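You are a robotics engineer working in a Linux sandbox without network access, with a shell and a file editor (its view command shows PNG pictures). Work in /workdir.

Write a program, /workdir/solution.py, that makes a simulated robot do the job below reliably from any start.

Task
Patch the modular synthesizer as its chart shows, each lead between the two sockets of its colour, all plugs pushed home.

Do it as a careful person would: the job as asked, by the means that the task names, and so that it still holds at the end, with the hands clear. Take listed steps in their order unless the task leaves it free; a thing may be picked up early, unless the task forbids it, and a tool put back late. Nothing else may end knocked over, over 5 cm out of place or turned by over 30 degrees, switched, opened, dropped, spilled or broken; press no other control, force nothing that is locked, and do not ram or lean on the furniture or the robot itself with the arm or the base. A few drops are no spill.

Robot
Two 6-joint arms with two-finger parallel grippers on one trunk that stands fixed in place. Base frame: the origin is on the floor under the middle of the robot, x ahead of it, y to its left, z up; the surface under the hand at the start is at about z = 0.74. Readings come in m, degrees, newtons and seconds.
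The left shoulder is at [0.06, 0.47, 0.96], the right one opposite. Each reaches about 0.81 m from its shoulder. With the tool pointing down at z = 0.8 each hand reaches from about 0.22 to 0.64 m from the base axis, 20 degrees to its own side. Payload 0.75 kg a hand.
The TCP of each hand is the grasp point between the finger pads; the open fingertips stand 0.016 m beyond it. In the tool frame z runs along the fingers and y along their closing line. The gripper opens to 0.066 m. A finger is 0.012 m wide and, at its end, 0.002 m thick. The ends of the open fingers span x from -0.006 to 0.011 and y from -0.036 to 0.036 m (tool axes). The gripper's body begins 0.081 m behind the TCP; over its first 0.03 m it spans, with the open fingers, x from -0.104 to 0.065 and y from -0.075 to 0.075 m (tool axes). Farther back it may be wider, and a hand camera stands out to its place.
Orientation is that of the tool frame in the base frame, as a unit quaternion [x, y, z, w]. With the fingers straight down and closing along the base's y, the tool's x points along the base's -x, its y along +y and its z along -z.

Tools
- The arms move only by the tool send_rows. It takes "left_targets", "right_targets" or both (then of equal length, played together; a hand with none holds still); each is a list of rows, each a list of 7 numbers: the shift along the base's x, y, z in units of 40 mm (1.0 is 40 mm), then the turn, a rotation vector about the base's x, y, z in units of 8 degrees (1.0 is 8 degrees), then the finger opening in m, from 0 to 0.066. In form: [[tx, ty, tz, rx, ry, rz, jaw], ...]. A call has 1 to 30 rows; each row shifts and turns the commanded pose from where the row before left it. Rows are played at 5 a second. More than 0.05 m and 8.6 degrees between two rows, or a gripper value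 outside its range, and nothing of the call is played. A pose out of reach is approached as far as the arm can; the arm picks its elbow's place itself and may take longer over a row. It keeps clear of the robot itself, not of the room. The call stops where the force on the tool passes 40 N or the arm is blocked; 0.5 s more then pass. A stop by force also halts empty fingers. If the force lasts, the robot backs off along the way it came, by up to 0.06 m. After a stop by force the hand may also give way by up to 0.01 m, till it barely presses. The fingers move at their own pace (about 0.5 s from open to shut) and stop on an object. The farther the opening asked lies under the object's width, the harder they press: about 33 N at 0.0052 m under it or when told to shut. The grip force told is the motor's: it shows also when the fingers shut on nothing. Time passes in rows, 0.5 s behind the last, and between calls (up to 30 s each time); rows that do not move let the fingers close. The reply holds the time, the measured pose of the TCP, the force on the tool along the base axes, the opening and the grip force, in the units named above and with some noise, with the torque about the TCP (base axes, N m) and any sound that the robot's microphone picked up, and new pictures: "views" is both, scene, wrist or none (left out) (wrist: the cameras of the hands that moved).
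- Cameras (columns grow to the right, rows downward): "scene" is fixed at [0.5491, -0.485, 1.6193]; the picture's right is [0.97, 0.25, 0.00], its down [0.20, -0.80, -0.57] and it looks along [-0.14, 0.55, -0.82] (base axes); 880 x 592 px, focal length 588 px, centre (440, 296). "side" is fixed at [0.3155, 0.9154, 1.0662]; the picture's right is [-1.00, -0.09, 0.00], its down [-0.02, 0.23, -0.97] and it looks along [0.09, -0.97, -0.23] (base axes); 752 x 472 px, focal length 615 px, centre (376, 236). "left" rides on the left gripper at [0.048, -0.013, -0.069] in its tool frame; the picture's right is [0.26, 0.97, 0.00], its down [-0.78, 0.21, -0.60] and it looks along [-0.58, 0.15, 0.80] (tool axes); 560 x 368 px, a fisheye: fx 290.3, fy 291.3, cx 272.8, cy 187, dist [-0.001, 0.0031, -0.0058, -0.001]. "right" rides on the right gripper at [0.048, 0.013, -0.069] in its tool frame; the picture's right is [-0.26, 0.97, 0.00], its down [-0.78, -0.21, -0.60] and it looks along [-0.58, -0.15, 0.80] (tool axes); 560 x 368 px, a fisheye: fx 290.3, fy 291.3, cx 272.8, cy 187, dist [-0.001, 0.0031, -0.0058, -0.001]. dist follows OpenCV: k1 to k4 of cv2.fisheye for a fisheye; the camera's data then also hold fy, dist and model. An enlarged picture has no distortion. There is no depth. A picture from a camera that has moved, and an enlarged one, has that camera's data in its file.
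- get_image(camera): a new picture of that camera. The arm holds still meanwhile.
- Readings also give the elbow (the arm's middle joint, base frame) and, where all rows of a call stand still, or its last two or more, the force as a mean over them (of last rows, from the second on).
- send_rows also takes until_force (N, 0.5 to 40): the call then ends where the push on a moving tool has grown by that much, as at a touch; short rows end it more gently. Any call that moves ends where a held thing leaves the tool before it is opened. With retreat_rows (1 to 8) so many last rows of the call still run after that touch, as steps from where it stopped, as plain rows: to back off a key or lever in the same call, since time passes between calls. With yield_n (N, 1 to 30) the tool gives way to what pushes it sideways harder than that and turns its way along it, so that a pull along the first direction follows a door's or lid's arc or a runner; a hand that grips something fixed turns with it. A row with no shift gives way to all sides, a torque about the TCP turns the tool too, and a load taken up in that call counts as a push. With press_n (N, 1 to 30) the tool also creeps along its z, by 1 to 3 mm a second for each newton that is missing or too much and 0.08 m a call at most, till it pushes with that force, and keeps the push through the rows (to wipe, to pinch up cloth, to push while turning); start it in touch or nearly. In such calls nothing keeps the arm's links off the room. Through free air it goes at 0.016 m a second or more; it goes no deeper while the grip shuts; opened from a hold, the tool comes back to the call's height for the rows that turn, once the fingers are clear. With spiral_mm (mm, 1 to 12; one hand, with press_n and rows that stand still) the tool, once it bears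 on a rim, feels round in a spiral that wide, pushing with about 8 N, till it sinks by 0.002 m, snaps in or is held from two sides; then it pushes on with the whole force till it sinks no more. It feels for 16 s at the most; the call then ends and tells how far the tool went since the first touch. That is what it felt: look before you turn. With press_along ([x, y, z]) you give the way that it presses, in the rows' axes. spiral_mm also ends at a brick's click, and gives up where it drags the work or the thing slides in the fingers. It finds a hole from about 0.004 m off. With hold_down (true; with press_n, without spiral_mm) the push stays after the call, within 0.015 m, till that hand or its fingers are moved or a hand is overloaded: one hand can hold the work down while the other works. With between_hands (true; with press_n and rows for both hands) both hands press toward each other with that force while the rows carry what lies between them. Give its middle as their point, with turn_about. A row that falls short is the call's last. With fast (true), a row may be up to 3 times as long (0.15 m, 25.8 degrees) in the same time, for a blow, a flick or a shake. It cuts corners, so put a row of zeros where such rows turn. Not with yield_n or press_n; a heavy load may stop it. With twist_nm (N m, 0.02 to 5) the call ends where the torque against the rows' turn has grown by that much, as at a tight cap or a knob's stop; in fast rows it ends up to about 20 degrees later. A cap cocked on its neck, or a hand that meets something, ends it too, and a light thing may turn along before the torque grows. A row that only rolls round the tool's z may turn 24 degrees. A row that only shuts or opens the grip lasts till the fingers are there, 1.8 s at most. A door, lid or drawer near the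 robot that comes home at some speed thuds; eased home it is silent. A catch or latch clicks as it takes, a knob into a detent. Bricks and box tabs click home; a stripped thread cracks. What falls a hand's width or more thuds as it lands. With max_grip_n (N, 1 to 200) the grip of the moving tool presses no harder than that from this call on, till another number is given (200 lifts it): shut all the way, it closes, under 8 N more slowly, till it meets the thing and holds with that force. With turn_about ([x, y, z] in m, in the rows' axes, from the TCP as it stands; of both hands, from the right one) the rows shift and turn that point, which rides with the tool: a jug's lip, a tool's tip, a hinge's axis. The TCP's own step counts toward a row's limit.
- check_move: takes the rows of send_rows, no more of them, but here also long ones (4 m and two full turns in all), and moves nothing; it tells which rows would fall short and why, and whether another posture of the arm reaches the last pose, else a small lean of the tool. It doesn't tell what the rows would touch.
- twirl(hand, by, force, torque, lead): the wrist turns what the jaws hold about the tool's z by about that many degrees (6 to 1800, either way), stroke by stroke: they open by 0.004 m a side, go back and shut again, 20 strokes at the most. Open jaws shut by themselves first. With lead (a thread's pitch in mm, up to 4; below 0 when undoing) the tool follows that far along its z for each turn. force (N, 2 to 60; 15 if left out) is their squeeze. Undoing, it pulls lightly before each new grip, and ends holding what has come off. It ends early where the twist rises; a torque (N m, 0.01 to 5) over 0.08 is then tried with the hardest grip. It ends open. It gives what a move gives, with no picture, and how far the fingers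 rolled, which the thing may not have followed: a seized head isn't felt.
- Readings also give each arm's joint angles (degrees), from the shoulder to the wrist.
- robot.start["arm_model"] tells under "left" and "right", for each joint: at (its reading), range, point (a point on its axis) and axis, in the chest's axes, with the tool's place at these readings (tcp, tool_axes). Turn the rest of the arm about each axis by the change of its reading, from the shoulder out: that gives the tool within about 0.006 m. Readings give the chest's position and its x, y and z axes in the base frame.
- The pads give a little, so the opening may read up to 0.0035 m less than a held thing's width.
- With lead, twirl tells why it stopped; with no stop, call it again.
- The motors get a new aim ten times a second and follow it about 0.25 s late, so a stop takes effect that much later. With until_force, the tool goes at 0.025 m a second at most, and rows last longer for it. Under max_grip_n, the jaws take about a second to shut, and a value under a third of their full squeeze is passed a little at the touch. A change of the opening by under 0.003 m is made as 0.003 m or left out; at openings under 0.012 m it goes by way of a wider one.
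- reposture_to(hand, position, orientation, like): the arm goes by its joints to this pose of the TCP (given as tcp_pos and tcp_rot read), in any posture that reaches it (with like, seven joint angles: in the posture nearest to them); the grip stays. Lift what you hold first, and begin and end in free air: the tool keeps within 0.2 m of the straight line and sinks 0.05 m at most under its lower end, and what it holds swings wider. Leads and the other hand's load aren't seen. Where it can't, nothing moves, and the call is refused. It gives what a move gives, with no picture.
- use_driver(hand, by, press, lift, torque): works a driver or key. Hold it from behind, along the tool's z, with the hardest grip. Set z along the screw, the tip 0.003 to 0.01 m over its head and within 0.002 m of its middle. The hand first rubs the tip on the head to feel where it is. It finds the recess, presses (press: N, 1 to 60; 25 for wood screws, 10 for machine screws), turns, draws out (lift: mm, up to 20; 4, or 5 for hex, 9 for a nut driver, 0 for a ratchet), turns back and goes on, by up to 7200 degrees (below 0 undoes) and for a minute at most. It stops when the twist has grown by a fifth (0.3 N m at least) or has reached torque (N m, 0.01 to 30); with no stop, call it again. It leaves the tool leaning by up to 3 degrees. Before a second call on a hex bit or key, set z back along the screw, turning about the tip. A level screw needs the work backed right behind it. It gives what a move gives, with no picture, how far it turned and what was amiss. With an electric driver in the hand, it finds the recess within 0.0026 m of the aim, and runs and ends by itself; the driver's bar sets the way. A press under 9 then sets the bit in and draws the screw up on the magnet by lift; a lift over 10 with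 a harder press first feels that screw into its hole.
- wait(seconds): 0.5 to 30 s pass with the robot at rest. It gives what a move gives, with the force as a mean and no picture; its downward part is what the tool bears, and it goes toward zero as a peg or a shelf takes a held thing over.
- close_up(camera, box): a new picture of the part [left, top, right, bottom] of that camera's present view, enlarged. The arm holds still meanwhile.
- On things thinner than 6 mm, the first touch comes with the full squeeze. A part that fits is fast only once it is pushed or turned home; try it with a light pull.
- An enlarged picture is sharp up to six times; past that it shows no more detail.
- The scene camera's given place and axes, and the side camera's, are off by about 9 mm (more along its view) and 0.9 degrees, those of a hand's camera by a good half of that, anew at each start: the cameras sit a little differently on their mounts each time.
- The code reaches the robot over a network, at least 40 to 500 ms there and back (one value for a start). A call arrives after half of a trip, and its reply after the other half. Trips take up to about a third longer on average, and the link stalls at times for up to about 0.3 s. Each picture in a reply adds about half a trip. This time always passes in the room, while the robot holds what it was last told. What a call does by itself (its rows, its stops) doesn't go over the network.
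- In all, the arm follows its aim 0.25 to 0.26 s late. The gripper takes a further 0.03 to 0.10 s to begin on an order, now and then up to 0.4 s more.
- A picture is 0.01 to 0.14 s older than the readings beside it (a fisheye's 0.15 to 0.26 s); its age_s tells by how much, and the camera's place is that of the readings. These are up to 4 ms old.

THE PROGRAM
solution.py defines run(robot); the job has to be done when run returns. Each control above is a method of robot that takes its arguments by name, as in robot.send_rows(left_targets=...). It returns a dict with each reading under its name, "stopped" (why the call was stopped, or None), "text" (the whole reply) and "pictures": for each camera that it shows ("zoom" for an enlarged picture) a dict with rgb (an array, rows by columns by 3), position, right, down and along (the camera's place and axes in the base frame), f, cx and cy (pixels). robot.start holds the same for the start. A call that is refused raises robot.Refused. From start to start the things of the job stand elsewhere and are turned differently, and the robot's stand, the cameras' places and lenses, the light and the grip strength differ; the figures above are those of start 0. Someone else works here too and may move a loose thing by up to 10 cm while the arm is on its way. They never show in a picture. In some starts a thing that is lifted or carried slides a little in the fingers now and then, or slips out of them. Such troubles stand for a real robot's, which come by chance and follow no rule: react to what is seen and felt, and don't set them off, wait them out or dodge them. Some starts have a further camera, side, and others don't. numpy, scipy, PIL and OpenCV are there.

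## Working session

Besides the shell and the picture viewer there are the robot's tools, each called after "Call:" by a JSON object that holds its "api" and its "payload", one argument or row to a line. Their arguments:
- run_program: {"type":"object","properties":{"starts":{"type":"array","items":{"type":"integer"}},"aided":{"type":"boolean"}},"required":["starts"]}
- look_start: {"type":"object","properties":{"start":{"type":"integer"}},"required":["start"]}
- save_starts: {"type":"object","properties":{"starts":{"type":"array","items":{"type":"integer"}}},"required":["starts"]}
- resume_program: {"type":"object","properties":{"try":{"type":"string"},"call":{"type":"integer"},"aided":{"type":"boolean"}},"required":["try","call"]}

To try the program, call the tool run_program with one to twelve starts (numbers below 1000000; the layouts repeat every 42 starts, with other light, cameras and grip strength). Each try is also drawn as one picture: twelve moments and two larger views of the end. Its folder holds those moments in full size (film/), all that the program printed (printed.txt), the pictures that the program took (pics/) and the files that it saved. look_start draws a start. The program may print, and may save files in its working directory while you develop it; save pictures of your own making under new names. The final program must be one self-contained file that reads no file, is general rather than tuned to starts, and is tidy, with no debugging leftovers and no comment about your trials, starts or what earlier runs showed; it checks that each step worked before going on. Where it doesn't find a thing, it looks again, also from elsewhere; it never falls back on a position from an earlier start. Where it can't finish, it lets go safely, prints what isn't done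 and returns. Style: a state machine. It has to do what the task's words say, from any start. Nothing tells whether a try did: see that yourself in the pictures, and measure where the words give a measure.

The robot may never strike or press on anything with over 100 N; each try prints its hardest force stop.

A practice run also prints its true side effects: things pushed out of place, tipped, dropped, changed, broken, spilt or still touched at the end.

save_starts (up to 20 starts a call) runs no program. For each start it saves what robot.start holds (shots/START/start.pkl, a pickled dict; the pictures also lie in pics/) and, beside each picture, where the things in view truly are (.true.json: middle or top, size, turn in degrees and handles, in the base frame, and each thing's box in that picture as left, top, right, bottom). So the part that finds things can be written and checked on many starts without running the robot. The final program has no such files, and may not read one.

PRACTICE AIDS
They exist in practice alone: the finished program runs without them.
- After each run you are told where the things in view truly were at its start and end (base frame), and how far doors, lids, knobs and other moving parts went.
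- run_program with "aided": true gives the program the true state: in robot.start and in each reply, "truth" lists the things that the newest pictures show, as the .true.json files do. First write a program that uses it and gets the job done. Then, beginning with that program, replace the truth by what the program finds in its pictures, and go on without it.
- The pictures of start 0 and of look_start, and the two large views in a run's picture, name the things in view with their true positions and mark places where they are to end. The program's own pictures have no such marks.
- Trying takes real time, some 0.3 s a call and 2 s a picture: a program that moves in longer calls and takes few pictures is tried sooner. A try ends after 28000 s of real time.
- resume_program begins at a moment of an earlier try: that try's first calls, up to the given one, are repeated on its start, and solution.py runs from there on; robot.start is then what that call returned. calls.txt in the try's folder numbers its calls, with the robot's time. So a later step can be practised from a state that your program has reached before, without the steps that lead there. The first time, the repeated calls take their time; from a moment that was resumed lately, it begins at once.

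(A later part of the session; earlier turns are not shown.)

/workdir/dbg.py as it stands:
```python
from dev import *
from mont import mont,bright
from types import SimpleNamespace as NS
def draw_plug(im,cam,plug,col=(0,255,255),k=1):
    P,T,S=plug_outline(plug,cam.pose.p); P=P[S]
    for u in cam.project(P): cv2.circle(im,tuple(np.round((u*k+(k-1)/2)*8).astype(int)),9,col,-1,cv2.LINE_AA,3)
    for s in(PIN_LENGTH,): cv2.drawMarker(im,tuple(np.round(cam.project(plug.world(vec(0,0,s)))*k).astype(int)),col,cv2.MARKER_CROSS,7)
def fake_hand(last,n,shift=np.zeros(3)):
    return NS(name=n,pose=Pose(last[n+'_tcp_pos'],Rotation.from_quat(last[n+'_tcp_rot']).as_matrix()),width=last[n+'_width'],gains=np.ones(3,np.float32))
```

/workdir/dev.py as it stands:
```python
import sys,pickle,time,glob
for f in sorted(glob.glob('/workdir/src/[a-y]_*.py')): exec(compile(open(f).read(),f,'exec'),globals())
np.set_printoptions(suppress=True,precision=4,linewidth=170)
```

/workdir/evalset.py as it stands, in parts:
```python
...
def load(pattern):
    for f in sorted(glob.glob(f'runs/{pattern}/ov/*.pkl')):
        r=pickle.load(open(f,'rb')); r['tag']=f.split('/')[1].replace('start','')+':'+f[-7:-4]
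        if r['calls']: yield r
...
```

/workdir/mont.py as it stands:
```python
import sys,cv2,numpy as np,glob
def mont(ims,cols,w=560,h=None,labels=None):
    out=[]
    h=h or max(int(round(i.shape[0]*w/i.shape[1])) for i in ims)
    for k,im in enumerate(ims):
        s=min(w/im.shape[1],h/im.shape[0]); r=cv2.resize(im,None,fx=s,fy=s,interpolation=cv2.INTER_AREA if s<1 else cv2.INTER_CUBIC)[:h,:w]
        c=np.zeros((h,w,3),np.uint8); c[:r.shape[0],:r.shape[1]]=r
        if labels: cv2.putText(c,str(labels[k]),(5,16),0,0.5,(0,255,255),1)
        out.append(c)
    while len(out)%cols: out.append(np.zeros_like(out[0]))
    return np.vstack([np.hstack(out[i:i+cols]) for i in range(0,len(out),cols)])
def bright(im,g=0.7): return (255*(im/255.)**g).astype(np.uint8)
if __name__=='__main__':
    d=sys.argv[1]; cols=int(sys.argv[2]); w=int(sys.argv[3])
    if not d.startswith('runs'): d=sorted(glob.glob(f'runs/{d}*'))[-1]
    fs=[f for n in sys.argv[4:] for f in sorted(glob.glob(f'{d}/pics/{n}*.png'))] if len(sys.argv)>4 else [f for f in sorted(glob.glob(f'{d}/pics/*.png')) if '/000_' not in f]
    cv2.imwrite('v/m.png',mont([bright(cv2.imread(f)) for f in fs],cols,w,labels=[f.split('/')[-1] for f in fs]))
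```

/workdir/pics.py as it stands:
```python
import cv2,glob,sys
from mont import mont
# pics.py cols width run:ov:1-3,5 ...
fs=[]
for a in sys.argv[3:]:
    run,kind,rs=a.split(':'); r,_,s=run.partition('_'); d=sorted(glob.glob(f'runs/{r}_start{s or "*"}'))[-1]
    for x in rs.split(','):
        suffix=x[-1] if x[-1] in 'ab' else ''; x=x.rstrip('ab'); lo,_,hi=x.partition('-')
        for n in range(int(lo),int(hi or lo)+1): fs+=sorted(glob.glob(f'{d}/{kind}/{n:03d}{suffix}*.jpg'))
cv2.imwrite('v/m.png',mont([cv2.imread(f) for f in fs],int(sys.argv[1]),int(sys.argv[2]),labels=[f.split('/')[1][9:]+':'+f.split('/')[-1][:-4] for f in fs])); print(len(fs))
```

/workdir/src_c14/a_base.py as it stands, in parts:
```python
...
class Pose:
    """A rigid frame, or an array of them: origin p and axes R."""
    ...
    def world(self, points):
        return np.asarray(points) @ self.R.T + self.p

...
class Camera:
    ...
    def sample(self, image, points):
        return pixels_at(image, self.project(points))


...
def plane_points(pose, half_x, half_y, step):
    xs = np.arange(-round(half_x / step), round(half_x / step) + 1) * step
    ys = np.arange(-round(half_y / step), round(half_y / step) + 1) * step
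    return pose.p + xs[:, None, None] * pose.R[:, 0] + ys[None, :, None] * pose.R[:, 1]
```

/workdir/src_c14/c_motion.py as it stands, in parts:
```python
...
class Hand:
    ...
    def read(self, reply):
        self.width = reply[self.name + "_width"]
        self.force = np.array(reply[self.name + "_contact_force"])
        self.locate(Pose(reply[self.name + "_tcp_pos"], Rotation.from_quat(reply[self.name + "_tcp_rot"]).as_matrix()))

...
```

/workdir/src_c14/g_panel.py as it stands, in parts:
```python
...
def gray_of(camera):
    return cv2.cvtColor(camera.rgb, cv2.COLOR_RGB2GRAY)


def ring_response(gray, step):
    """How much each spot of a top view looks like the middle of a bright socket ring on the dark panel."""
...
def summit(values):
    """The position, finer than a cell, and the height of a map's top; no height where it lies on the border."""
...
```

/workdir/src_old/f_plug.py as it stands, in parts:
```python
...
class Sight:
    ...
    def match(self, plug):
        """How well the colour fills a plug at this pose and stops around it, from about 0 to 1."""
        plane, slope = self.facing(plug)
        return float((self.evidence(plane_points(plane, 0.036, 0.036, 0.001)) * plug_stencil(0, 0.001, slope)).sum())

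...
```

```bash
cd /workdir; cat src/g_panel.py; sed -n 1,60p src/a_base.py; cat src/e_sight.py
```

```text
# The panel's frame has its origin on the middle socket, x toward the knobs and z up.
TABLE_Z, PANEL_Z = 0.74, 0.816
COLUMN_PITCH, ROW_PITCH, RING_RADIUS, HOLE_RADIUS = 0.055, 0.05284, 0.008, 0.0037
SOCKETS = {(column, row): vec((1 - row) * ROW_PITCH, (2 - column) * COLUMN_PITCH, 0)
           for column in range(5) for row in range(3)}


def gray_of(camera):
    return cv2.cvtColor(camera.rgb, cv2.COLOR_RGB2GRAY)


def ring_response(gray, step):
    """How much each spot of a top view looks like the middle of a bright socket ring on the dark panel."""
    n = int(0.0115 / step)
    rows, columns = np.mgrid[-n:n + 1, -n:n + 1] * step
    radius, angle = np.hypot(rows, columns), np.arctan2(rows, columns)
    light, contrasts = np.log(gray.astype(np.float32) + 12), []
    for k in range(6):
        sector = np.cos(angle - k * math.pi / 3) > 0.8
        ring, around = (((radius > low) & (radius < high) & sector).astype(np.float32)
                        for low, high in ((0.0045, 0.0076), (0.0086, 0.0114)))
        contrasts.append(cv2.filter2D(light, -1, ring / ring.sum() - around / around.sum()))
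    return np.clip(np.mean(contrasts, 0) - np.std(contrasts, 0), 0, 1)


def summit(values):
    """The position, finer than a cell, and the height of a map's top; no height where it lies on the border."""
    i, j = np.unravel_index(values.argmax(), values.shape)
    if not (0 < i < values.shape[0] - 1 and 0 < j < values.shape[1] - 1):
        return vec(i, j), 0.0
    fine = [0.5 * (a - c) / min(a - 2 * b + c, -1e-9) for a, b, c in (values[i - 1:i + 2, j], values[i, j - 1:j + 2])]
    return vec(i, j) + fine, float(values[i, j])


def solve_pose(camera, pose, points, pixels, sway=0.03, lean=0.1):
    """The pose near a guess that puts its points on the pixels, and each point's miss in pixels."""
    def moved(x):
        return Pose(pose.p + x[:3], turn(x[3:]) @ pose.R)

    def misses(x):
        return np.r_[(camera.project(moved(x).world(points)) - pixels).ravel(), x[:3] / sway, x[3:] / lean]

    best = least_squares(misses, np.zeros(6), loss="soft_l1", x_scale=[1e-3] * 3 + [1e-2] * 3)
    return moved(best.x), np.linalg.norm(best.fun[:-6].reshape(-1, 2), axis=1)


def find_rings(camera):
    """The panel's pose from a picture of all its sockets, and how many rings bear it out."""
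    gray, step = gray_of(camera), 0.001
    points = plane_points(Pose((0.43, 0, PANEL_Z), np.eye(3)), 0.25, 0.4, step)
    votes = cv2.dilate(ring_response(camera.sample(gray, points), step), np.ones((9, 9)))
    votes, points = np.pad(np.minimum(votes, 0.45)[::3, ::3], 60), points[::3, ::3]
    grid, (height, width), best = np.array(list(SOCKETS.values())), points.shape[:2], -1
    for yaw, scale in itertools.product(np.radians(np.arange(-44, 45, 2)), np.linspace(0.92, 1.08, 5)):
        cells = 60 + np.round(grid @ rot_z(yaw).T * scale / (3 * step)).astype(int)
        tally = sum(votes[i:i + height, j:j + width] for i, j, _ in cells)
        if tally.max() > best:
            best, middle = tally.max(), points[np.unravel_index(tally.argmax(), tally.shape)]
            pose = Pose(camera.pose.p + (middle - camera.pose.p) / scale, rot_z(yaw))
    return fit_rings(camera, pose, grid, (0.012, 0.005, 0.003))


def fit_rings(camera, pose, sockets, reaches, least=6, lean=0.1):
    """The panel's pose near a guess, from the rings of these sockets, and how many of them bear it out."""
    gray = gray_of(camera)
    for reach in reaches:
        found, pixels = [], []
        for socket in sockets:
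            patch = plane_points(Pose(pose.world(socket), pose.R), reach + 0.012, reach + 0.012, 0.0005)
            place, strength = summit(ring_response(camera.sample(gray, patch), 0.0005)[24:-24, 24:-24])
            if strength > 0.12:
                found.append(socket)
                pixels.append(camera.project(pose.world(socket + np.r_[place * 0.0005 - reach, 0])))
        if len(found) < least:
            return pose, 0
        pose, misses = solve_pose(camera, pose, np.array(found), np.array(pixels), lean=lean)
    return pose, int((misses < 2).sum())


def behind_plug(plug, eye, points):
    """Which of the points a plug hides from the eye."""
    centres = plug.ahead(np.linspace(PIN_LENGTH, -PLUG_BACK, 18)).p - eye
    radii = np.where(np.arange(18) < 7, PIN_RADIUS + 0.001, BARREL_RADIUS + 0.0015)
    return (length(np.cross(unit(points - eye)[:, None], centres)) < radii).any(1)


def trace_rings(sight, panel, sockets, plugs, pivot, span):
    """The panel's pose, within a span of the guess, from the rings in a near view, and how many rings' worth of edge bear it out."""
    spokes = np.array([compass(angle) for angle in range(0, 360, 18)])
    rims = np.concatenate([SOCKETS[socket] + radius * spokes for socket in sockets for radius in (RING_RADIUS, HOLE_RADIUS)])
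    shown = sight.visible(panel.world(rims))
    for plug in plugs:
        shown &= ~behind_plug(plug, sight.eye, panel.world(rims))
    if shown.sum() < 20:
        return panel, 0.0
    rims, tangents = rims[shown], np.resize(np.cross(UP, spokes), rims.shape)[shown] @ panel.R.T
    sigma, pixels_per_metre = vec(0.005, 0.005, 0.004, 0.012, 0.012, 0.02), sight.camera.focal[0] / norm(pivot - sight.eye)
    steps = np.array([(x, y, 0, 0, 0, 0) for x, y in itertools.product(np.arange(-span, span + 0.001, 0.003), repeat=2)])
    for reach, keep in ((0.002, 6), (0.001, 2), (0.0006, 1)):
        points = nudged(panel, steps, pivot).spread(rims)
        step, support = sight.edges.pull(panel.R, points, tangents, True, pivot, np.diag(sigma ** -2), steps,
                                         max(3, round(reach * pixels_per_metre)))
        order = np.argsort(-support.sum(1))[:keep]
        steps, rings = (steps + step)[order], support[order[0]].sum() / 40
    return nudged(panel, steps[0], pivot), rings


def solve_offsets(views, hands):
    """Find the joints' offsets that make all views of the level panel agree; returns the panel's pose.

    A view holds a hand, its joint readings and the panel's pose in its tool frame.
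    """
    spread = np.tile((0.01, 0.015, 0.015, 0.04, 0.04, 0.04), len(hands))

    def panel_at(x):
        return Pose((x[0], x[1], PANEL_Z), rot_z(x[2]))

    def misses(x):
        panel, offsets, found = panel_at(x), x[3:].reshape(-1, 6), [x[3:] / spread]
        for hand, q, seen in views:
            there = hand.arm.forward(q + offsets[hands.index(hand)]) @ seen
            found += [(there.p - panel.p) / 0.0015, rotvec_of(there.R @ panel.R.T) / 0.005]
        return np.concatenate(found)

    best = least_squares(misses, np.r_[0.43, np.zeros(2 + len(spread))], loss="soft_l1", f_scale=2).x
    for hand, offsets in zip(hands, best[3:].reshape(-1, 6)):
        hand.q, hand.offsets = hand.q + offsets - hand.offsets, offsets
        hand.pose = hand.arm.forward(hand.q)
    return panel_at(best)
import contextlib
import functools
import itertools
import math

import cv2
import numpy as np
from scipy import ndimage
from scipy.optimize import least_squares
from scipy.spatial.transform import Rotation

HANDS = ("left", "right")
SIDE = {"left": 1, "right": -1}
OTHER = {"left": "right", "right": "left"}
UP = np.array([0.0, 0.0, 1.0])
CHANCE = np.random.default_rng(1)


def vec(*values):
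    return np.array(values, float)


def norm(v):
    return float(np.linalg.norm(v))


def length(v):
    return np.linalg.norm(v, axis=-1)


def over(x):
    return np.maximum(x, 0)


def ramp(x, low, high):
    return np.clip((x - low) / (high - low), 0, 1)


def unit(v):
    return v / np.maximum(np.linalg.norm(v, axis=-1, keepdims=True), 1e-12)


def turn(rotvec):
    return Rotation.from_rotvec(rotvec).as_matrix()


def rotvec_of(matrix):
    return Rotation.from_matrix(matrix).as_rotvec()


def rot_about(axis, angle):
    """Rotation matrices about one coordinate axis, for an angle or an array of angles."""
    i, j = (axis + 1) % 3, (axis + 2) % 3
    matrix = np.zeros(np.shape(angle) + (3, 3))
    matrix[..., axis, axis] = 1
    matrix[..., i, i] = matrix[..., j, j] = np.cos(angle)
    matrix[..., j, i] = np.sin(angle)
    matrix[..., i, j] = -matrix[..., j, i]
    return matrix

# Finger shape in the tool frame; widths and thickness grow with the distance from the tip.
FINGER_X, FINGER_TIP = 0.003, 0.016
FINGER_HALF, FINGER_FLARE = 0.005, 0.218
FINGER_THICK, FINGER_WEDGE, FINGER_SPLAY = 0.0013, 0.413, 0.042
FINGER_RELIEF = 0.085  # the splay of a finger's inner face at the edge nearer the camera


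def behind_fingers(hand, eye, points, margin=0.0008):
    """Which of the points the hand's own fingers hide from the eye."""
    start, ends = hand.pose.local(eye), hand.pose.local(points)
    half, inner = FINGER_HALF + FINGER_FLARE * FINGER_TIP + margin, hand.width / 2
    hidden = np.zeros(ends.shape[:-1], bool)
    for side in (1, -1):
        normals = np.array([(0, -side, -FINGER_RELIEF), (0, side, FINGER_WEDGE), (1, 0, FINGER_FLARE), (-1, 0, FINGER_FLARE), (0, 0, 1)])
        limits = vec(margin - inner - FINGER_RELIEF * FINGER_TIP, inner + FINGER_THICK + FINGER_WEDGE * FINGER_TIP + margin,
                     half + FINGER_X, half - FINGER_X, FINGER_TIP + margin)
        rates = (ends - start) @ normals.T + 1e-12
        crossings = (limits - normals @ start) / rates
        enter = np.where(rates < 0, crossings, 0).max(-1)
        hidden |= enter < np.minimum(np.where(rates > 0, crossings, 1).min(-1), 0.985)
    return hidden


class Edges:
    """The edges in a picture, and the means to lay a model's outline on them."""

    def __init__(self, camera):
        self.camera = camera
        image = cv2.GaussianBlur(np.sqrt(camera.rgb.astype(np.float32) + 6), (0, 0), 0.9)
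        slope = (cv2.Sobel(image, -1, 1, 0) + 1j * cv2.Sobel(image, -1, 0, 1)) / 8
        square = (slope ** 2).mean(2)
        self.squares = cv2.GaussianBlur(np.dstack([square.real, square.imag]).astype(np.float32), (0, 0), 0.7)
        self.grain = max(0.02, 1.5 * float(np.median(np.sqrt(length(self.squares)))))

    def pull(self, axes, points, tangents, shown, pivot, stiffness, so_far, reach):
        """One step that lays outlines on their likeliest edges within `reach` pixels, and each point's support.

        The step is a shift and a turn about the pivot, in the given axes; the outlines may be many.
        """
        uv = self.camera.project(points)
        along = self.camera.project(points + 1e-4 * tangents) - uv
        normal = unit(along[..., ::-1] * (1, -1))
        steps = np.arange(-reach - 1, reach + 2)
        squares = pixels_at(self.squares, uv[..., None, :] + normal[..., None, :] * steps[:, None])
        doubled = np.stack([normal[..., 0] ** 2 - normal[..., 1] ** 2, 2 * normal[..., 0] * normal[..., 1]], -1)
        strength = np.sqrt(over(3 * (squares * doubled[..., None, :]).sum(-1) - 2 * length(squares)))
        before, middle, after = strength[..., :-2], strength[..., 1:-1], strength[..., 2:]
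        places = steps[1:-1] + np.clip(0.5 * (before - after) / np.minimum(before - 2 * middle + after, -1e-6), -0.5, 0.5)
        weights = ((middle > before) & (middle >= after) & np.asarray(shown)[..., None]) * over(1 - self.grain / (middle + 1e-9)) ** 2
        axes = axes.T[:, None, None]
        motions = np.concatenate([np.broadcast_to(axes, (3, *points.shape)), np.cross(axes, points - pivot[..., None, :])])
        effects = np.moveaxis(((self.camera.project(points + 1e-5 * motions) - uv) * normal).sum(-1), 0, -1) / 1e-5
        step = np.zeros_like(so_far)
        for spread in np.maximum(np.geomspace(reach / 2, reach / 5, 3), 0.8):
            odds = weights * np.exp(-0.5 * ((places - effects @ step[..., None]) / spread) ** 2)
            total = odds.sum(-1) + 1e-9
            tug = np.swapaxes(effects * (total / (total + 0.15))[..., None], -1, -2) / (4 * spread ** 2)
            aims = (odds * places).sum(-1) / total
            step = np.linalg.solve(tug @ effects + stiffness, tug @ aims[..., None] - stiffness @ so_far[..., None])[..., 0]
        return step, odds.max(-1)


def nudged(pose, step, pivot):
    """A pose shifted, and turned about a pivot, by a step in its own axes."""
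    centre = Pose(pivot, pose.R)
    return centre @ Pose(step[..., :3], turn(step[..., 3:])) @ centre.inverse() @ pose


def finger_outline(opening):
    """Points on the outline of both fingertips as the hand's camera sees them, with outward directions."""
    def corner(side, edge, back, outer):
        thickness = FINGER_THICK + FINGER_WEDGE * back if outer else FINGER_SPLAY * back
        return vec(FINGER_X + edge * (FINGER_HALF + FINGER_FLARE * back),
                   side * (opening / 2 + thickness), FINGER_TIP - back)

    points, normals = [], []
    for side in (1, -1):
        for a, b, normal, count in (((1, 0, 0), (-1, 0, 0), (0, -side, 0), 6), ((-1, 0, 0), (-1, 0.025, 0), (0, -side, 0), 12),
                                    ((1, 0, 1), (1, 0.025, 1), (0.7, 0, 0.7), 14), ((1, 0, 0), (1, 0, 1), (0.7, 0, 0.7), 2)):
            parts = (np.arange(count)[:, None] + 0.5) / count
            points.extend(corner(side, *a) * (1 - parts) + corner(side, *b) * parts)
            normals += [normal] * count
    return np.array(points), np.array(normals, float)


def camera_offset(views):
    """How far a hand's camera truly sits from its given place (tool frame), and how well that fits.

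    Each view is a picture of the dark fingertips against the table, with the tool's pose and opening.
    """
    images = [np.log(cv2.GaussianBlur(camera.rgb.max(2).astype(np.float32), (0, 0), 0.8) + 15) for camera, _, _ in views]
    shift = np.zeros(3)
    for span, count, across in ((0.018, 25, 0.0012), (0.002, 9, 0.0005), (0.0008, 9, 0.0003), (0.0003, 7, 0.0002)):
        shifts = shift + np.array(list(itertools.product(np.linspace(-span, span, count), repeat=3)))
        merits = 0
        for image, (camera, pose, opening) in zip(images, views):
            points, normals = finger_outline(opening)
            outside, inside = (camera.sample(image, pose.world(points + k * across * normals - shifts[:, None]))
                               for k in (1, -1))
            merits = merits + np.clip(outside - inside, -0.8, 0.8).mean(1) / len(views)
        shift = shifts[merits.argmax()]
    return shift, merits.max()
```

```bash
cd /workdir; cat src/f_plug.py; grep -n "check_plugs" -A45 runs/044_start69/notes.txt | tail -50
```

```text
# A plug's frame has its origin at the front of the barrel and its z toward the tip of the pin.
PIN_LENGTH, PIN_RADIUS, TIP_RADIUS = 0.030, 0.00315, 0.00175
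BARREL_LENGTH, BARREL_RADIUS = 0.030, 0.007
CONE_LENGTH, CONE_RADII, CORD_RADIUS = 0.010, (0.0045, 0.003), 0.0022
PLUG_BACK = BARREL_LENGTH + CONE_LENGTH
MAP_STEP, STENCIL_HALF = 0.001, 46
PLAIN, SEEN, GLIMPSED, FAINT = 0.6, 0.45, 0.3, 0.08  # merits from which a fit is believed: at once, anywhere, near a guess, in a socket

TABLE_RGB = vec(118, 140, 112)
PALETTE = {"red": (190, 50, 40), "orange": (225, 120, 35), "yellow": (216, 190, 60), "pink": (230, 140, 165),
           "purple": (119, 70, 146), "blue": (52, 93, 160), "white": (234, 224, 203)}


def chroma(rgb):
    """Colour as a complex number: its angle is the hue, its size the saturation."""
    r, g, b = np.moveaxis(np.asarray(rgb, np.float32), -1, 0)
    return ((r - g) + 1j * ((r + g) / 2 - b)) / (r + g + b + 12)


def likeness(rgb, colour):
    """From 0 to 1, how much each white-balanced pixel looks like the plastic of that colour."""
    seen, wanted, light = chroma(rgb), chroma(PALETTE[colour]), rgb.max(-1)
    if colour == "white":
        return (ramp(np.abs(seen - wanted), 0.065, 0.03) * ramp(light, 40, 110)).astype(np.float32)
    ratio = seen / wanted
    hue = ramp(np.abs(np.angle(ratio, deg=True)), *((19, 9) if colour in ("red", "orange", "yellow") else (36, 20)))
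    saturation = ramp(np.abs(ratio), 0.3, 0.6) * ramp(np.abs(ratio), 2.5, 1.9)
    return (hue * saturation * ramp(light, 18, 45)).astype(np.float32)


def plug_pose(origin, axis, across=(0.6, 0.8, 0.01)):
    """A plug's frame with its y as near to `across` as the axis allows."""
    x = unit(np.cross(across, axis))
    return Pose(origin, np.c_[x, np.cross(unit(axis), x), unit(axis)])


def outline_table():
    """Where a plug can show edges: rows of place along it, radius, taper, and angle round it or side of a flank."""
    taper = (CONE_RADII[0] - CONE_RADII[1]) / CONE_LENGTH
    flanks = [(s, PIN_RADIUS, 0) for s in np.linspace(0.002, PIN_LENGTH - 0.003, 10)]
    flanks += [(-s, BARREL_RADIUS, 0) for s in np.linspace(0.001, BARREL_LENGTH - 0.002, 13)]
    flanks += [(-BARREL_LENGTH - s, CONE_RADII[0] - taper * s, taper) for s in np.linspace(0.002, CONE_LENGTH - 0.001, 4)]
    rims = [(s, radius, 0, math.tau * (k + 0.5) / count) for s, radius, count in
            ((PIN_LENGTH, TIP_RADIUS, 8), (0, BARREL_RADIUS, 22), (0.0004 - BARREL_LENGTH, BARREL_RADIUS - 0.0003, 22)) for k in range(count)]
    table = np.array([(*flank, side) for flank in flanks for side in (1, -1)] + rims)
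    return *table.T, np.arange(len(table)) < 2 * len(flanks)


OUTLINE = outline_table()


def plug_outline(plugs, eye):
    """Points on the edges of plugs as seen from the eye, the edges' directions, and which points the plug does not hide."""
    s, radius, taper, angle, flank = OUTLINE
    height = ((eye - plugs.p) * plugs.z).sum(-1, keepdims=True)
    facing = eye - plugs.p - height * plugs.z
    distance = length(facing)[..., None]
    axes = np.stack([facing / distance, np.cross(plugs.z, facing / distance), plugs.z], -2)
    angle = np.where(flank, angle * np.arccos(np.clip((radius + taper * (height - s)) / distance, -0.9, 0.9)), angle)
    cos, sin = np.cos(angle), np.sin(angle)
    x, y = radius * cos, radius * sin
    tangents = np.stack([np.where(flank, taper * cos, -sin), np.where(flank, taper * sin, cos), flank + 0 * x], -1)
    nearest = (x * (x - distance) + y * y) / ((x - distance) ** 2 + y * y)
    shown = np.ones(x.shape, bool)
    for ends, girth in (((0, PIN_LENGTH - 0.002), PIN_RADIUS), ((0.001 - BARREL_LENGTH, 0), BARREL_RADIUS),
                        ((-PLUG_BACK - 0.01, -BARREL_LENGTH), CONE_RADII[1]), ((0, PIN_LENGTH), TIP_RADIUS)):
        enter, leave = np.sort([np.clip((end - s) / (height - s + 1e-9), 0, 1) for end in ends], axis=0)
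        t = np.clip(nearest, enter, leave)
        shown &= (leave - enter < 1e-4) | (np.hypot(x + t * (distance - x), y - t * y) > girth - 0.00005)
    return plugs.p[..., None, :] + np.stack([x, y, s + 0 * x], -1) @ axes, tangents @ axes, shown


def plug_stencil(plug, eye, plane):
    """How a plug shows on a map of that plane: its colour (sum 1) against its surroundings (sum -1), and its edges' directions."""
    def cells(points):
        start, ends = plane.local(eye), plane.local(points)
        return (start + (ends - start) * start[2] / (start[2] - ends[..., 2:]))[..., :2] / MAP_STEP + STENCIL_HALF

    def shape(*rims):
        corners = cells(plug.world([radius * compass(angle) + s * UP for s, radius in rims for angle in range(0, 360, 30)]))
        hull = cv2.convexHull(np.round(8 * corners[:, ::-1]).astype(np.int32))
        return cv2.fillConvexPoly(np.zeros((2 * STENCIL_HALF + 1,) * 2, np.float32), hull, 1, shift=3)

    barrel = shape((0, BARREL_RADIUS - 0.001), (-BARREL_LENGTH, BARREL_RADIUS - 0.001))
    cord = shape((-BARREL_LENGTH, CONE_RADII[0]), (-PLUG_BACK - 0.006, CORD_RADIUS))
    rest = 1 - cv2.dilate(np.maximum(barrel, cord), np.ones((3, 3)))
    around = shape((0.004, BARREL_RADIUS + 0.004), (-PLUG_BACK, BARREL_RADIUS + 0.003)) * rest
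    pin = shape((0, PIN_RADIUS - 0.001), (PIN_LENGTH, PIN_RADIUS - 0.001)) * rest
    colour = sum(weight * mask / (mask.sum() + 1) for weight, mask in ((0.8, barrel), (0.2, cord), (-0.65, around), (-0.35, pin)))
    points, tangents, shown = plug_outline(plug, eye)
    places, along = cells(points[shown]), cells(points[shown] + 1e-4 * tangents[shown]) - cells(points[shown])
    edges = np.zeros(colour.shape, np.complex64)
    np.add.at(edges, tuple(np.clip(np.round(places).astype(int), 0, 2 * STENCIL_HALF).T), -(unit(along) @ (1, 1j)) ** 2 / 65)
    return np.dstack([colour, edges.real, edges.imag]).astype(np.float32)


class Sight:
    """A picture from a hand's camera, prepared for finding plugs of one colour."""

    def __init__(self, camera, hand, colour, other=None, floor=0.0):
        self.camera, self.hand, self.other, self.floor, self.eye = camera, hand, other, floor, camera.pose.p
        self.colour, self.rgb = colour, cv2.GaussianBlur(camera.rgb.astype(np.float32) * hand.gains, (0, 0), 0.8)
        self.like = likeness(self.rgb, colour)
        self.edges = Edges(camera)

    def visible(self, points):
        shown = self.camera.sees(points) & (points[..., 2] > self.floor) & ~behind_fingers(self.hand, self.eye, points)
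        return shown & ~behind_fingers(self.other, self.eye, points, 0.002) if self.other else shown

    def evidence(self, points):
        """Above zero where the colour shows, below where it does not, zero where the view is blocked."""
        return ((self.camera.sample(self.like, points) - 0.4) * self.visible(points)).astype(np.float32)

    def clutter(self, points, ignored=None):
        """From 0 to 1, how much leads of other colours show at the points."""
        rgb = self.camera.sample(self.rgb, points)
        return np.max([likeness(rgb, colour) for colour in PALETTE if colour not in (self.colour, ignored)], axis=0)

    def map_of(self, plane, reach):
        """The points of a plane within reach of its origin, and the colour and edge directions there and a stencil beyond."""
        points = plane_points(plane, *[reach + STENCIL_HALF * MAP_STEP] * 2, MAP_STEP)
        uv, shown = self.camera.project(points), self.visible(points)
        blur = 0.5 * MAP_STEP * self.camera.focal[0] / norm(plane.p - self.eye)
        image = pixels_at(cv2.GaussianBlur(np.sqrt(self.rgb + 6), (0, 0), blur), uv)
        squares = (((cv2.Sobel(image, -1, 0, 1) + 1j * cv2.Sobel(image, -1, 1, 0)) / 8) ** 2).mean(2)
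        edges = squares / (np.abs(squares) + 0.03) * cv2.erode(shown.astype(np.uint8), np.ones((3, 3)))
        layers = np.dstack([(pixels_at(self.like, uv) - 0.4) * shown, edges.real, edges.imag]).astype(np.float32)
        return points[STENCIL_HALF:-STENCIL_HALF, STENCIL_HALF:-STENCIL_HALF], layers

    def search(self, guess, reach, depth, swing):
        """Rough poses of plugs near a guess, best first: `reach` across the view, `depth` along it, `swing` in degrees."""
        middle = guess.ahead(-BARREL_LENGTH / 2).p
        plane, found = plug_pose(middle, middle - self.eye, guess.z), []
        angles = np.linspace(-swing, swing, 1 + 2 * math.ceil(swing / 5))
        plugs = [Pose(middle, turn(math.radians(angle) * plane.z) @ guess.R).ahead(BARREL_LENGTH / 2) for angle in angles]
        stencils = [plug_stencil(plug, self.eye, plane) for plug in plugs]
        span = math.log(1 + depth / norm(middle - self.eye))
        for scale in np.linspace(-span, span, 1 + 2 * math.ceil(span / 0.11)):
            layer = Pose(self.eye + math.exp(scale) * (middle - self.eye), plane.R)
            points, layers = self.map_of(layer, reach)
            stray = 0.1 * np.sum((points - layer.p) ** 2, -1) / reach ** 2 + 0.04 * (scale / span) ** 2
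            for angle, plug, stencil in zip(angles, plugs, stencils):
                merit = cv2.matchTemplate(layers, stencil, cv2.TM_CCORR) - stray - 0.04 * (angle / swing) ** 2
                spot = points[np.unravel_index(merit.argmax(), merit.shape)]
                found.append((merit.max(), Pose(spot, turn_onto(plane.z, unit(spot - self.eye)) @ plug.R).ahead(BARREL_LENGTH / 2)))
        poses = []
        for _, plug in sorted(found, key=lambda entry: -entry[0]):
            if len(poses) < 10 and sum(norm(np.cross(plug.p - other.p, unit(other.p - self.eye))) < 0.008 for other in poses) < 4:
                poses.append(plug)
        return poses

    def settle(self, guess, sigma, starts=()):
        """The plug whose outline lies best on the picture's edges, and its merit from about 0 to 1.

        `sigma` tells how far it may be from the guess: along the plug's x, y, z, and in degrees about its x and y.
        """
        sigma, middle = np.r_[sigma[:3], np.radians(sigma[3:]), 1e-3], guess.ahead(-BARREL_LENGTH / 2)
        seeds = [np.r_[middle.local(start.ahead(-BARREL_LENGTH / 2).p), rotvec_of(turn_onto(UP, start.z @ guess.R))]
                 for start in starts or [guess]]
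        scatter = np.minimum(sigma, vec(0.002, 0.002, 0.002, 0.2, 0.2, 0) if starts else sigma)
        steps = np.vstack([seeds, np.resize(seeds, (40, 6)) + CHANCE.normal(size=(40, 6)) * scatter])
        pixels_per_metre = self.camera.focal[0] / norm(middle.p - self.eye)
        for reach, keep in ((0.0025, 60), (0.0015, 16), (0.001, 8), (0.0006, 5), (0.0005, 1)):
            plugs = nudged(guess, steps, middle.p)
            points, tangents, shown = plug_outline(plugs, self.eye)
            shown &= self.visible(points)
            step, support = self.edges.pull(guess.R, points, tangents, shown, plugs.ahead(-BARREL_LENGTH / 2).p,
                                            np.diag(sigma ** -2), steps, max(3, round(reach * pixels_per_metre)))
            merits = (support - 0.2 * shown).sum(1) / 60 + 0.5 * self.colouring(plugs)
            steps = steps + step
            order = np.argsort(0.01 * ((steps / sigma) ** 2).sum(1) - merits)[:keep]
            steps, merit = steps[order], float(merits[order[0]])
        return nudged(guess, steps[0], middle.p), merit

    def colouring(self, plugs):
        """How well the colour fills the barrels of plugs, and stops beside them and at their pins; from about 0 to 1."""
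        across = unit(np.cross(plugs.z, plugs.p - self.eye))
        inside = [(s, side) for s in np.linspace(-0.027, -0.003, 5) for side in (-0.0045, 0, 0.0045)]
        beside = [(s, side) for s in (-0.024, -0.015, -0.006) for side in (-0.0095, 0.0095)]
        pin = [(s, side) for s in (0.008, 0.015, 0.022) for side in (-0.0015, 0.0015)]
        return sum(weight * self.evidence(plugs.p[..., None, :] + np.array(spots) @ np.stack([plugs.z, across], -2)).mean(-1)
                   for weight, spots in ((1, inside), (-0.6, beside), (-0.4, pin)))

    def coloured(self, plug):
        """Whether a plug has the colour sought; a white one in the shade has none."""
        shaded = self.colour == "white" and self.clutter(plug.ahead(np.linspace(-0.027, -0.003, 6)).p).mean() < 0.2
        return shaded or self.colouring(plug) > 0.05

    def cord_behind(self, plug):
        """From -1 to 1, how much more the colour shows behind a plug than beyond the tip of its pin."""
        behind, beyond = (self.evidence(plug.ahead(np.linspace(*span, 6)).p).mean() for span in ((-0.06, -0.04), (0.034, 0.046)))
        return behind - beyond

    def find(self, guess, reach, depth=0.02, swing=20):
        """The likeliest plug near a guess, and its merit."""
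        spread = max(reach, depth) / 2
        plug, merit = self.settle(guess, vec(spread, spread, spread, swing / 2, swing / 2), self.search(guess, reach, depth, swing))
        return plug, merit * self.coloured(plug)

    def lying(self, height):
        """All plugs that lie at about this height with their merits, best first."""
        plane, found = Pose(self.eye + self.camera.pose.z * (height - self.eye[2]) / self.camera.pose.z[2], np.eye(3)), []
        points, layers = self.map_of(plane, 0.24)
        points, layers = points[::2, ::2], cv2.pyrDown(layers)
        plugs = [plug_pose(plane.p, compass(angle), compass(angle + 90)).ahead(BARREL_LENGTH / 2) for angle in range(0, 360, 8)]
        merits = np.array([cv2.matchTemplate(layers, 4 * cv2.pyrDown(plug_stencil(plug, plane.p + UP, plane)), cv2.TM_CCORR)
                           for plug in plugs])
        best = merits.max(0)
        tops = np.argwhere((best > 0.45) & (best == cv2.dilate(best, np.ones((9, 9)))))
        for i, j in sorted(tops, key=lambda top: -best[tuple(top)])[:6]:
            axis = plugs[merits[:, i, j].argmax()].z
            roughs = [plug_pose(points[i, j], way * axis, np.cross(UP, axis)).ahead(BARREL_LENGTH / 2) for way in (1, -1)]
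            plug, merit = max((self.settle(rough, vec(0.004, 0.004, 0.004, 10, 4), [rough]) for rough in roughs),
                              key=lambda fit: fit[1] + 0.3 * self.cord_behind(fit[0]))
            if merit > SEEN and self.coloured(plug) and all(norm(plug.p - other.p) > 0.012 for other, _ in found):
                found.append((plug, merit))
        return sorted(found, key=lambda entry: -entry[1])


def white_balance(rgb):
    """Gains that give the green table top, which fills much of the picture, its known colour."""
    pixels = rgb[::4, ::4].reshape(-1, 3).astype(np.float32)
    table = pixels[(np.abs(chroma(pixels) - chroma(TABLE_RGB)) < 0.06) & (pixels[:, 1] > 70)]
    return (TABLE_RGB / np.median(table, axis=0) if len(table) > 500 else np.ones(3)).astype(np.float32)
476:746 check_plugs pink t=1390 real=2878
477-   257 height (3, 1) [-0.9 1.0 -5.9] -6.9 -0.10
478-   258 height (1, 0) [-1.3 1.3 2.6] 0.8 0.77
479-   259 height (4, 2) [0.78 0.87 0.55] 0.0 0.56
480-   260 height (2, 1) [-0.3 1.1 1.8] 0.7 0.59
481-   261 height (0, 0) [-1.2 0.0 1.9] 0.6 0.97
482-   262 height (1, 1) [-0.3 0.5 1.8] 1.1 0.44
483-   263 height (1, 2) [0.4 1.3 2.3] 0.8 0.86
484-   264 height (0, 1) [-1.8 0.8 3.5] 0.5 0.94
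485-   265 height (2, 2) [0.3 1.2 1.5] 0.3 0.97
486-   266 height (0, 2) [0.00 0.00 0.00] 0.0 0.00
487-   267 height (3, 2) [0.5 2.2 1.7] -0.0 0.97
488-   268 height (2, 0) [-0.9 0.9 1.5] 0.5 0.25
489-   269 height (3, 0) [-0.20 0.92 0.90] 0.3 0.26
490-   270 height (4, 1) [-0.14 0.95 0.78] 0.1 0.43
491-   271 height (3, 1) [-0.02 -0.32 0.15] -0.2 -0.07
492-   272 height (1, 0) [-0.4 -0.5 1.7] 1.3 0.38
493-   273 height (4, 2) [0.00 0.00 0.00] 0.0 0.00
494-   274 height (2, 1) [-0.5 -0.3 2.0] 1.4 0.77
495-   275 height (0, 0) [-0.2 -0.3 1.4] 1.1 0.61
496-   276 height (1, 1) [-0.3 -0.6 2.1] 1.5 0.51
497-   277 height (1, 2) [0.3 -0.7 1.9] 1.3 1.00
498-   278 height (0, 1) [-0.14 0.24 1.12] 1.2 0.39
499-   279 height (2, 2) [-0.1 -0.7 2.2] 1.4 1.00
500-   280 height (0, 2) [0.22 0.39 1.03] 1.3 0.68
501-   281 height (3, 2) [0.0 0.2 2.4] 2.6 0.82
502-   282 height (2, 0) [-0.7 0.1 1.9] 1.6 0.60
503-   283 height (3, 0) [-1.5 -0.0 2.5] 1.2 0.86
504-   284 height (4, 1) [-2.1 -0.2 3.7] 0.6 0.95
505-   284 rises (3, 1) (1, 0)0.1/-0.1 (4, 2)-0.3 (2, 1)0.0/0.0 (0, 0)-0.1/-0.2 (1, 1)0.4/0.2 (1, 2)0.0/-0.0 (0, 1)-0.3/-0.1 (2, 2)-0.4/-0.0 (0, 2)0.0 (3, 2)-0.3/1.2 (2, 0)0.2 (3, 0)-0.3 (4, 1)-0.2/-0.8
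506-778 finish pink t=0 real=2940
```

```bash
cd /workdir; cat > t85.py <<'EOF'
import pickle,sys,glob,re
from devlog import *
class Refused(Exception): pass
def vacancy(camera, panel, socket):
    top = camera.sample(gray_of(camera), plane_points(Pose(panel.world(SOCKETS[socket]), panel.R), 0.016, 0.016, 0.0005))
    place, strength = summit(ring_response(top, 0.0005)[24:-24, 24:-24])
    i, j = np.round(place).astype(int) + 24
    return strength, top[i-3:i+4, j-3:j+4].mean()/ max(np.median([top[i+a,j+b] for a,b in ((12,0),(-12,0),(0,12),(0,-12))]),1)
out=[]; pos=[]
for d in sorted(glob.glob('runs/039*')+glob.glob('runs/044*')):
    L=open(d+'/notes.txt').read().splitlines(); cp=None
    for l in L:
        if l[0].isdigit() and l.split()[1]=='check_plugs': j=pickle.load(open(f'{d}/cp/{l.split()[0]}.pkl','rb'))[0]
        m=re.match(r'\s+(\d+) height \((\d), (\d)\).* (\S+)$',l)
        if m:
            rec=pickle.load(open(f'{d}/ov/{int(m[1]):03d}.pkl','rb')); s=(int(m[2]),int(m[3]))
            out.append((*vacancy(rec['cam'],j.room.panel,s),float(m[4]),d[5:],m[1],s,rec['colour']))
out.sort(key=lambda e:-e[0])
print(len(out))
for e in out[:25]: print('%.2f %.2f merit %.2f'%e[:3],*e[3:])
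EOF
python3 t85.py
```

```text
620
0.92 0.13 merit -0.07 044_start69 271 (3, 1) white
0.40 1.01 merit 0.03 044_start85 327 (3, 1) white
0.36 1.13 merit 0.46 039_start51 263 (1, 0) white
0.34 0.98 merit 0.37 044_start85 328 (3, 0) pink
0.33 1.04 merit 0.69 039_start59 307 (1, 2) yellow
0.32 0.93 merit 0.38 044_start85 296 (3, 0) pink
0.32 1.22 merit 0.65 044_start84 265 (3, 1) white
0.32 1.43 merit 0.25 044_start69 268 (2, 0) purple
0.31 1.59 merit 0.28 044_start70 270 (3, 1) white
0.31 0.95 merit 0.27 039_start58 308 (3, 1) white
0.30 1.14 merit 0.68 039_start59 301 (3, 1) white
0.30 1.07 merit 0.31 044_start87 286 (3, 1) white
0.30 0.93 merit 0.69 044_start86 190 (3, 1) white
0.30 1.09 merit 0.70 039_start55 273 (3, 1) white
0.29 0.94 merit 0.48 039_start62 251 (3, 1) white
0.29 0.85 merit 0.19 039_start53 280 (4, 1) pink
0.29 1.68 merit 0.34 039_start62 252 (1, 0) white
0.29 1.20 merit 0.49 044_start87 296 (1, 2) yellow
0.29 1.15 merit 0.63 039_start53 289 (3, 1) white
0.28 1.09 merit 0.50 044_start70 284 (3, 1) white
0.28 1.00 merit 0.76 044_start86 189 (1, 0) white
0.27 1.01 merit 0.67 039_start55 260 (1, 0) white
0.27 0.93 merit 0.75 044_start70 271 (1, 0) white
0.27 1.01 merit 0.77 044_start69 258 (1, 0) white
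0.27 1.16 merit 0.73 039_start61 264 (3, 1) white
```

```bash
cd /workdir; cat >> t85.py <<'EOF'
print()
for e in sorted([e for e in out if e[0]>0.05],key=lambda e:e[1])[:12]: print('%.2f %.2f merit %.2f'%e[:3],*e[3:])
print([e for e in out if e[3]=='044_start69' and e[4]=='257'])
EOF
python3 t85.py | tail -14; python3 pics.py 2 500 044_69:ov:257,271
```

```text
0.92 0.13 merit -0.07 044_start69 271 (3, 1) white
0.08 0.29 merit 0.14 044_start67 291 (1, 1) red
0.11 0.34 merit 0.41 044_start86 199 (3, 0) pink
0.09 0.45 merit 0.39 044_start86 340 (3, 0) pink
0.12 0.51 merit 0.15 044_start84 272 (2, 1) orange
0.06 0.55 merit 0.16 039_start52 271 (2, 0) purple
0.07 0.56 merit -0.10 044_start69 257 (3, 1) white
0.14 0.60 merit 0.65 039_start58 291 (4, 1) pink
0.07 0.63 merit 0.44 044_start69 262 (1, 1) red
0.05 0.67 merit 0.78 044_start68 266 (4, 2) orange
0.10 0.67 merit 0.30 044_start87 272 (3, 1) white
0.11 0.68 merit 0.39 044_start69 278 (0, 1) yellow
[(0.07255116105079651, np.float64(0.5607729817590753), -0.1, '044_start69', '257', (3, 1), 'white')]
2
```

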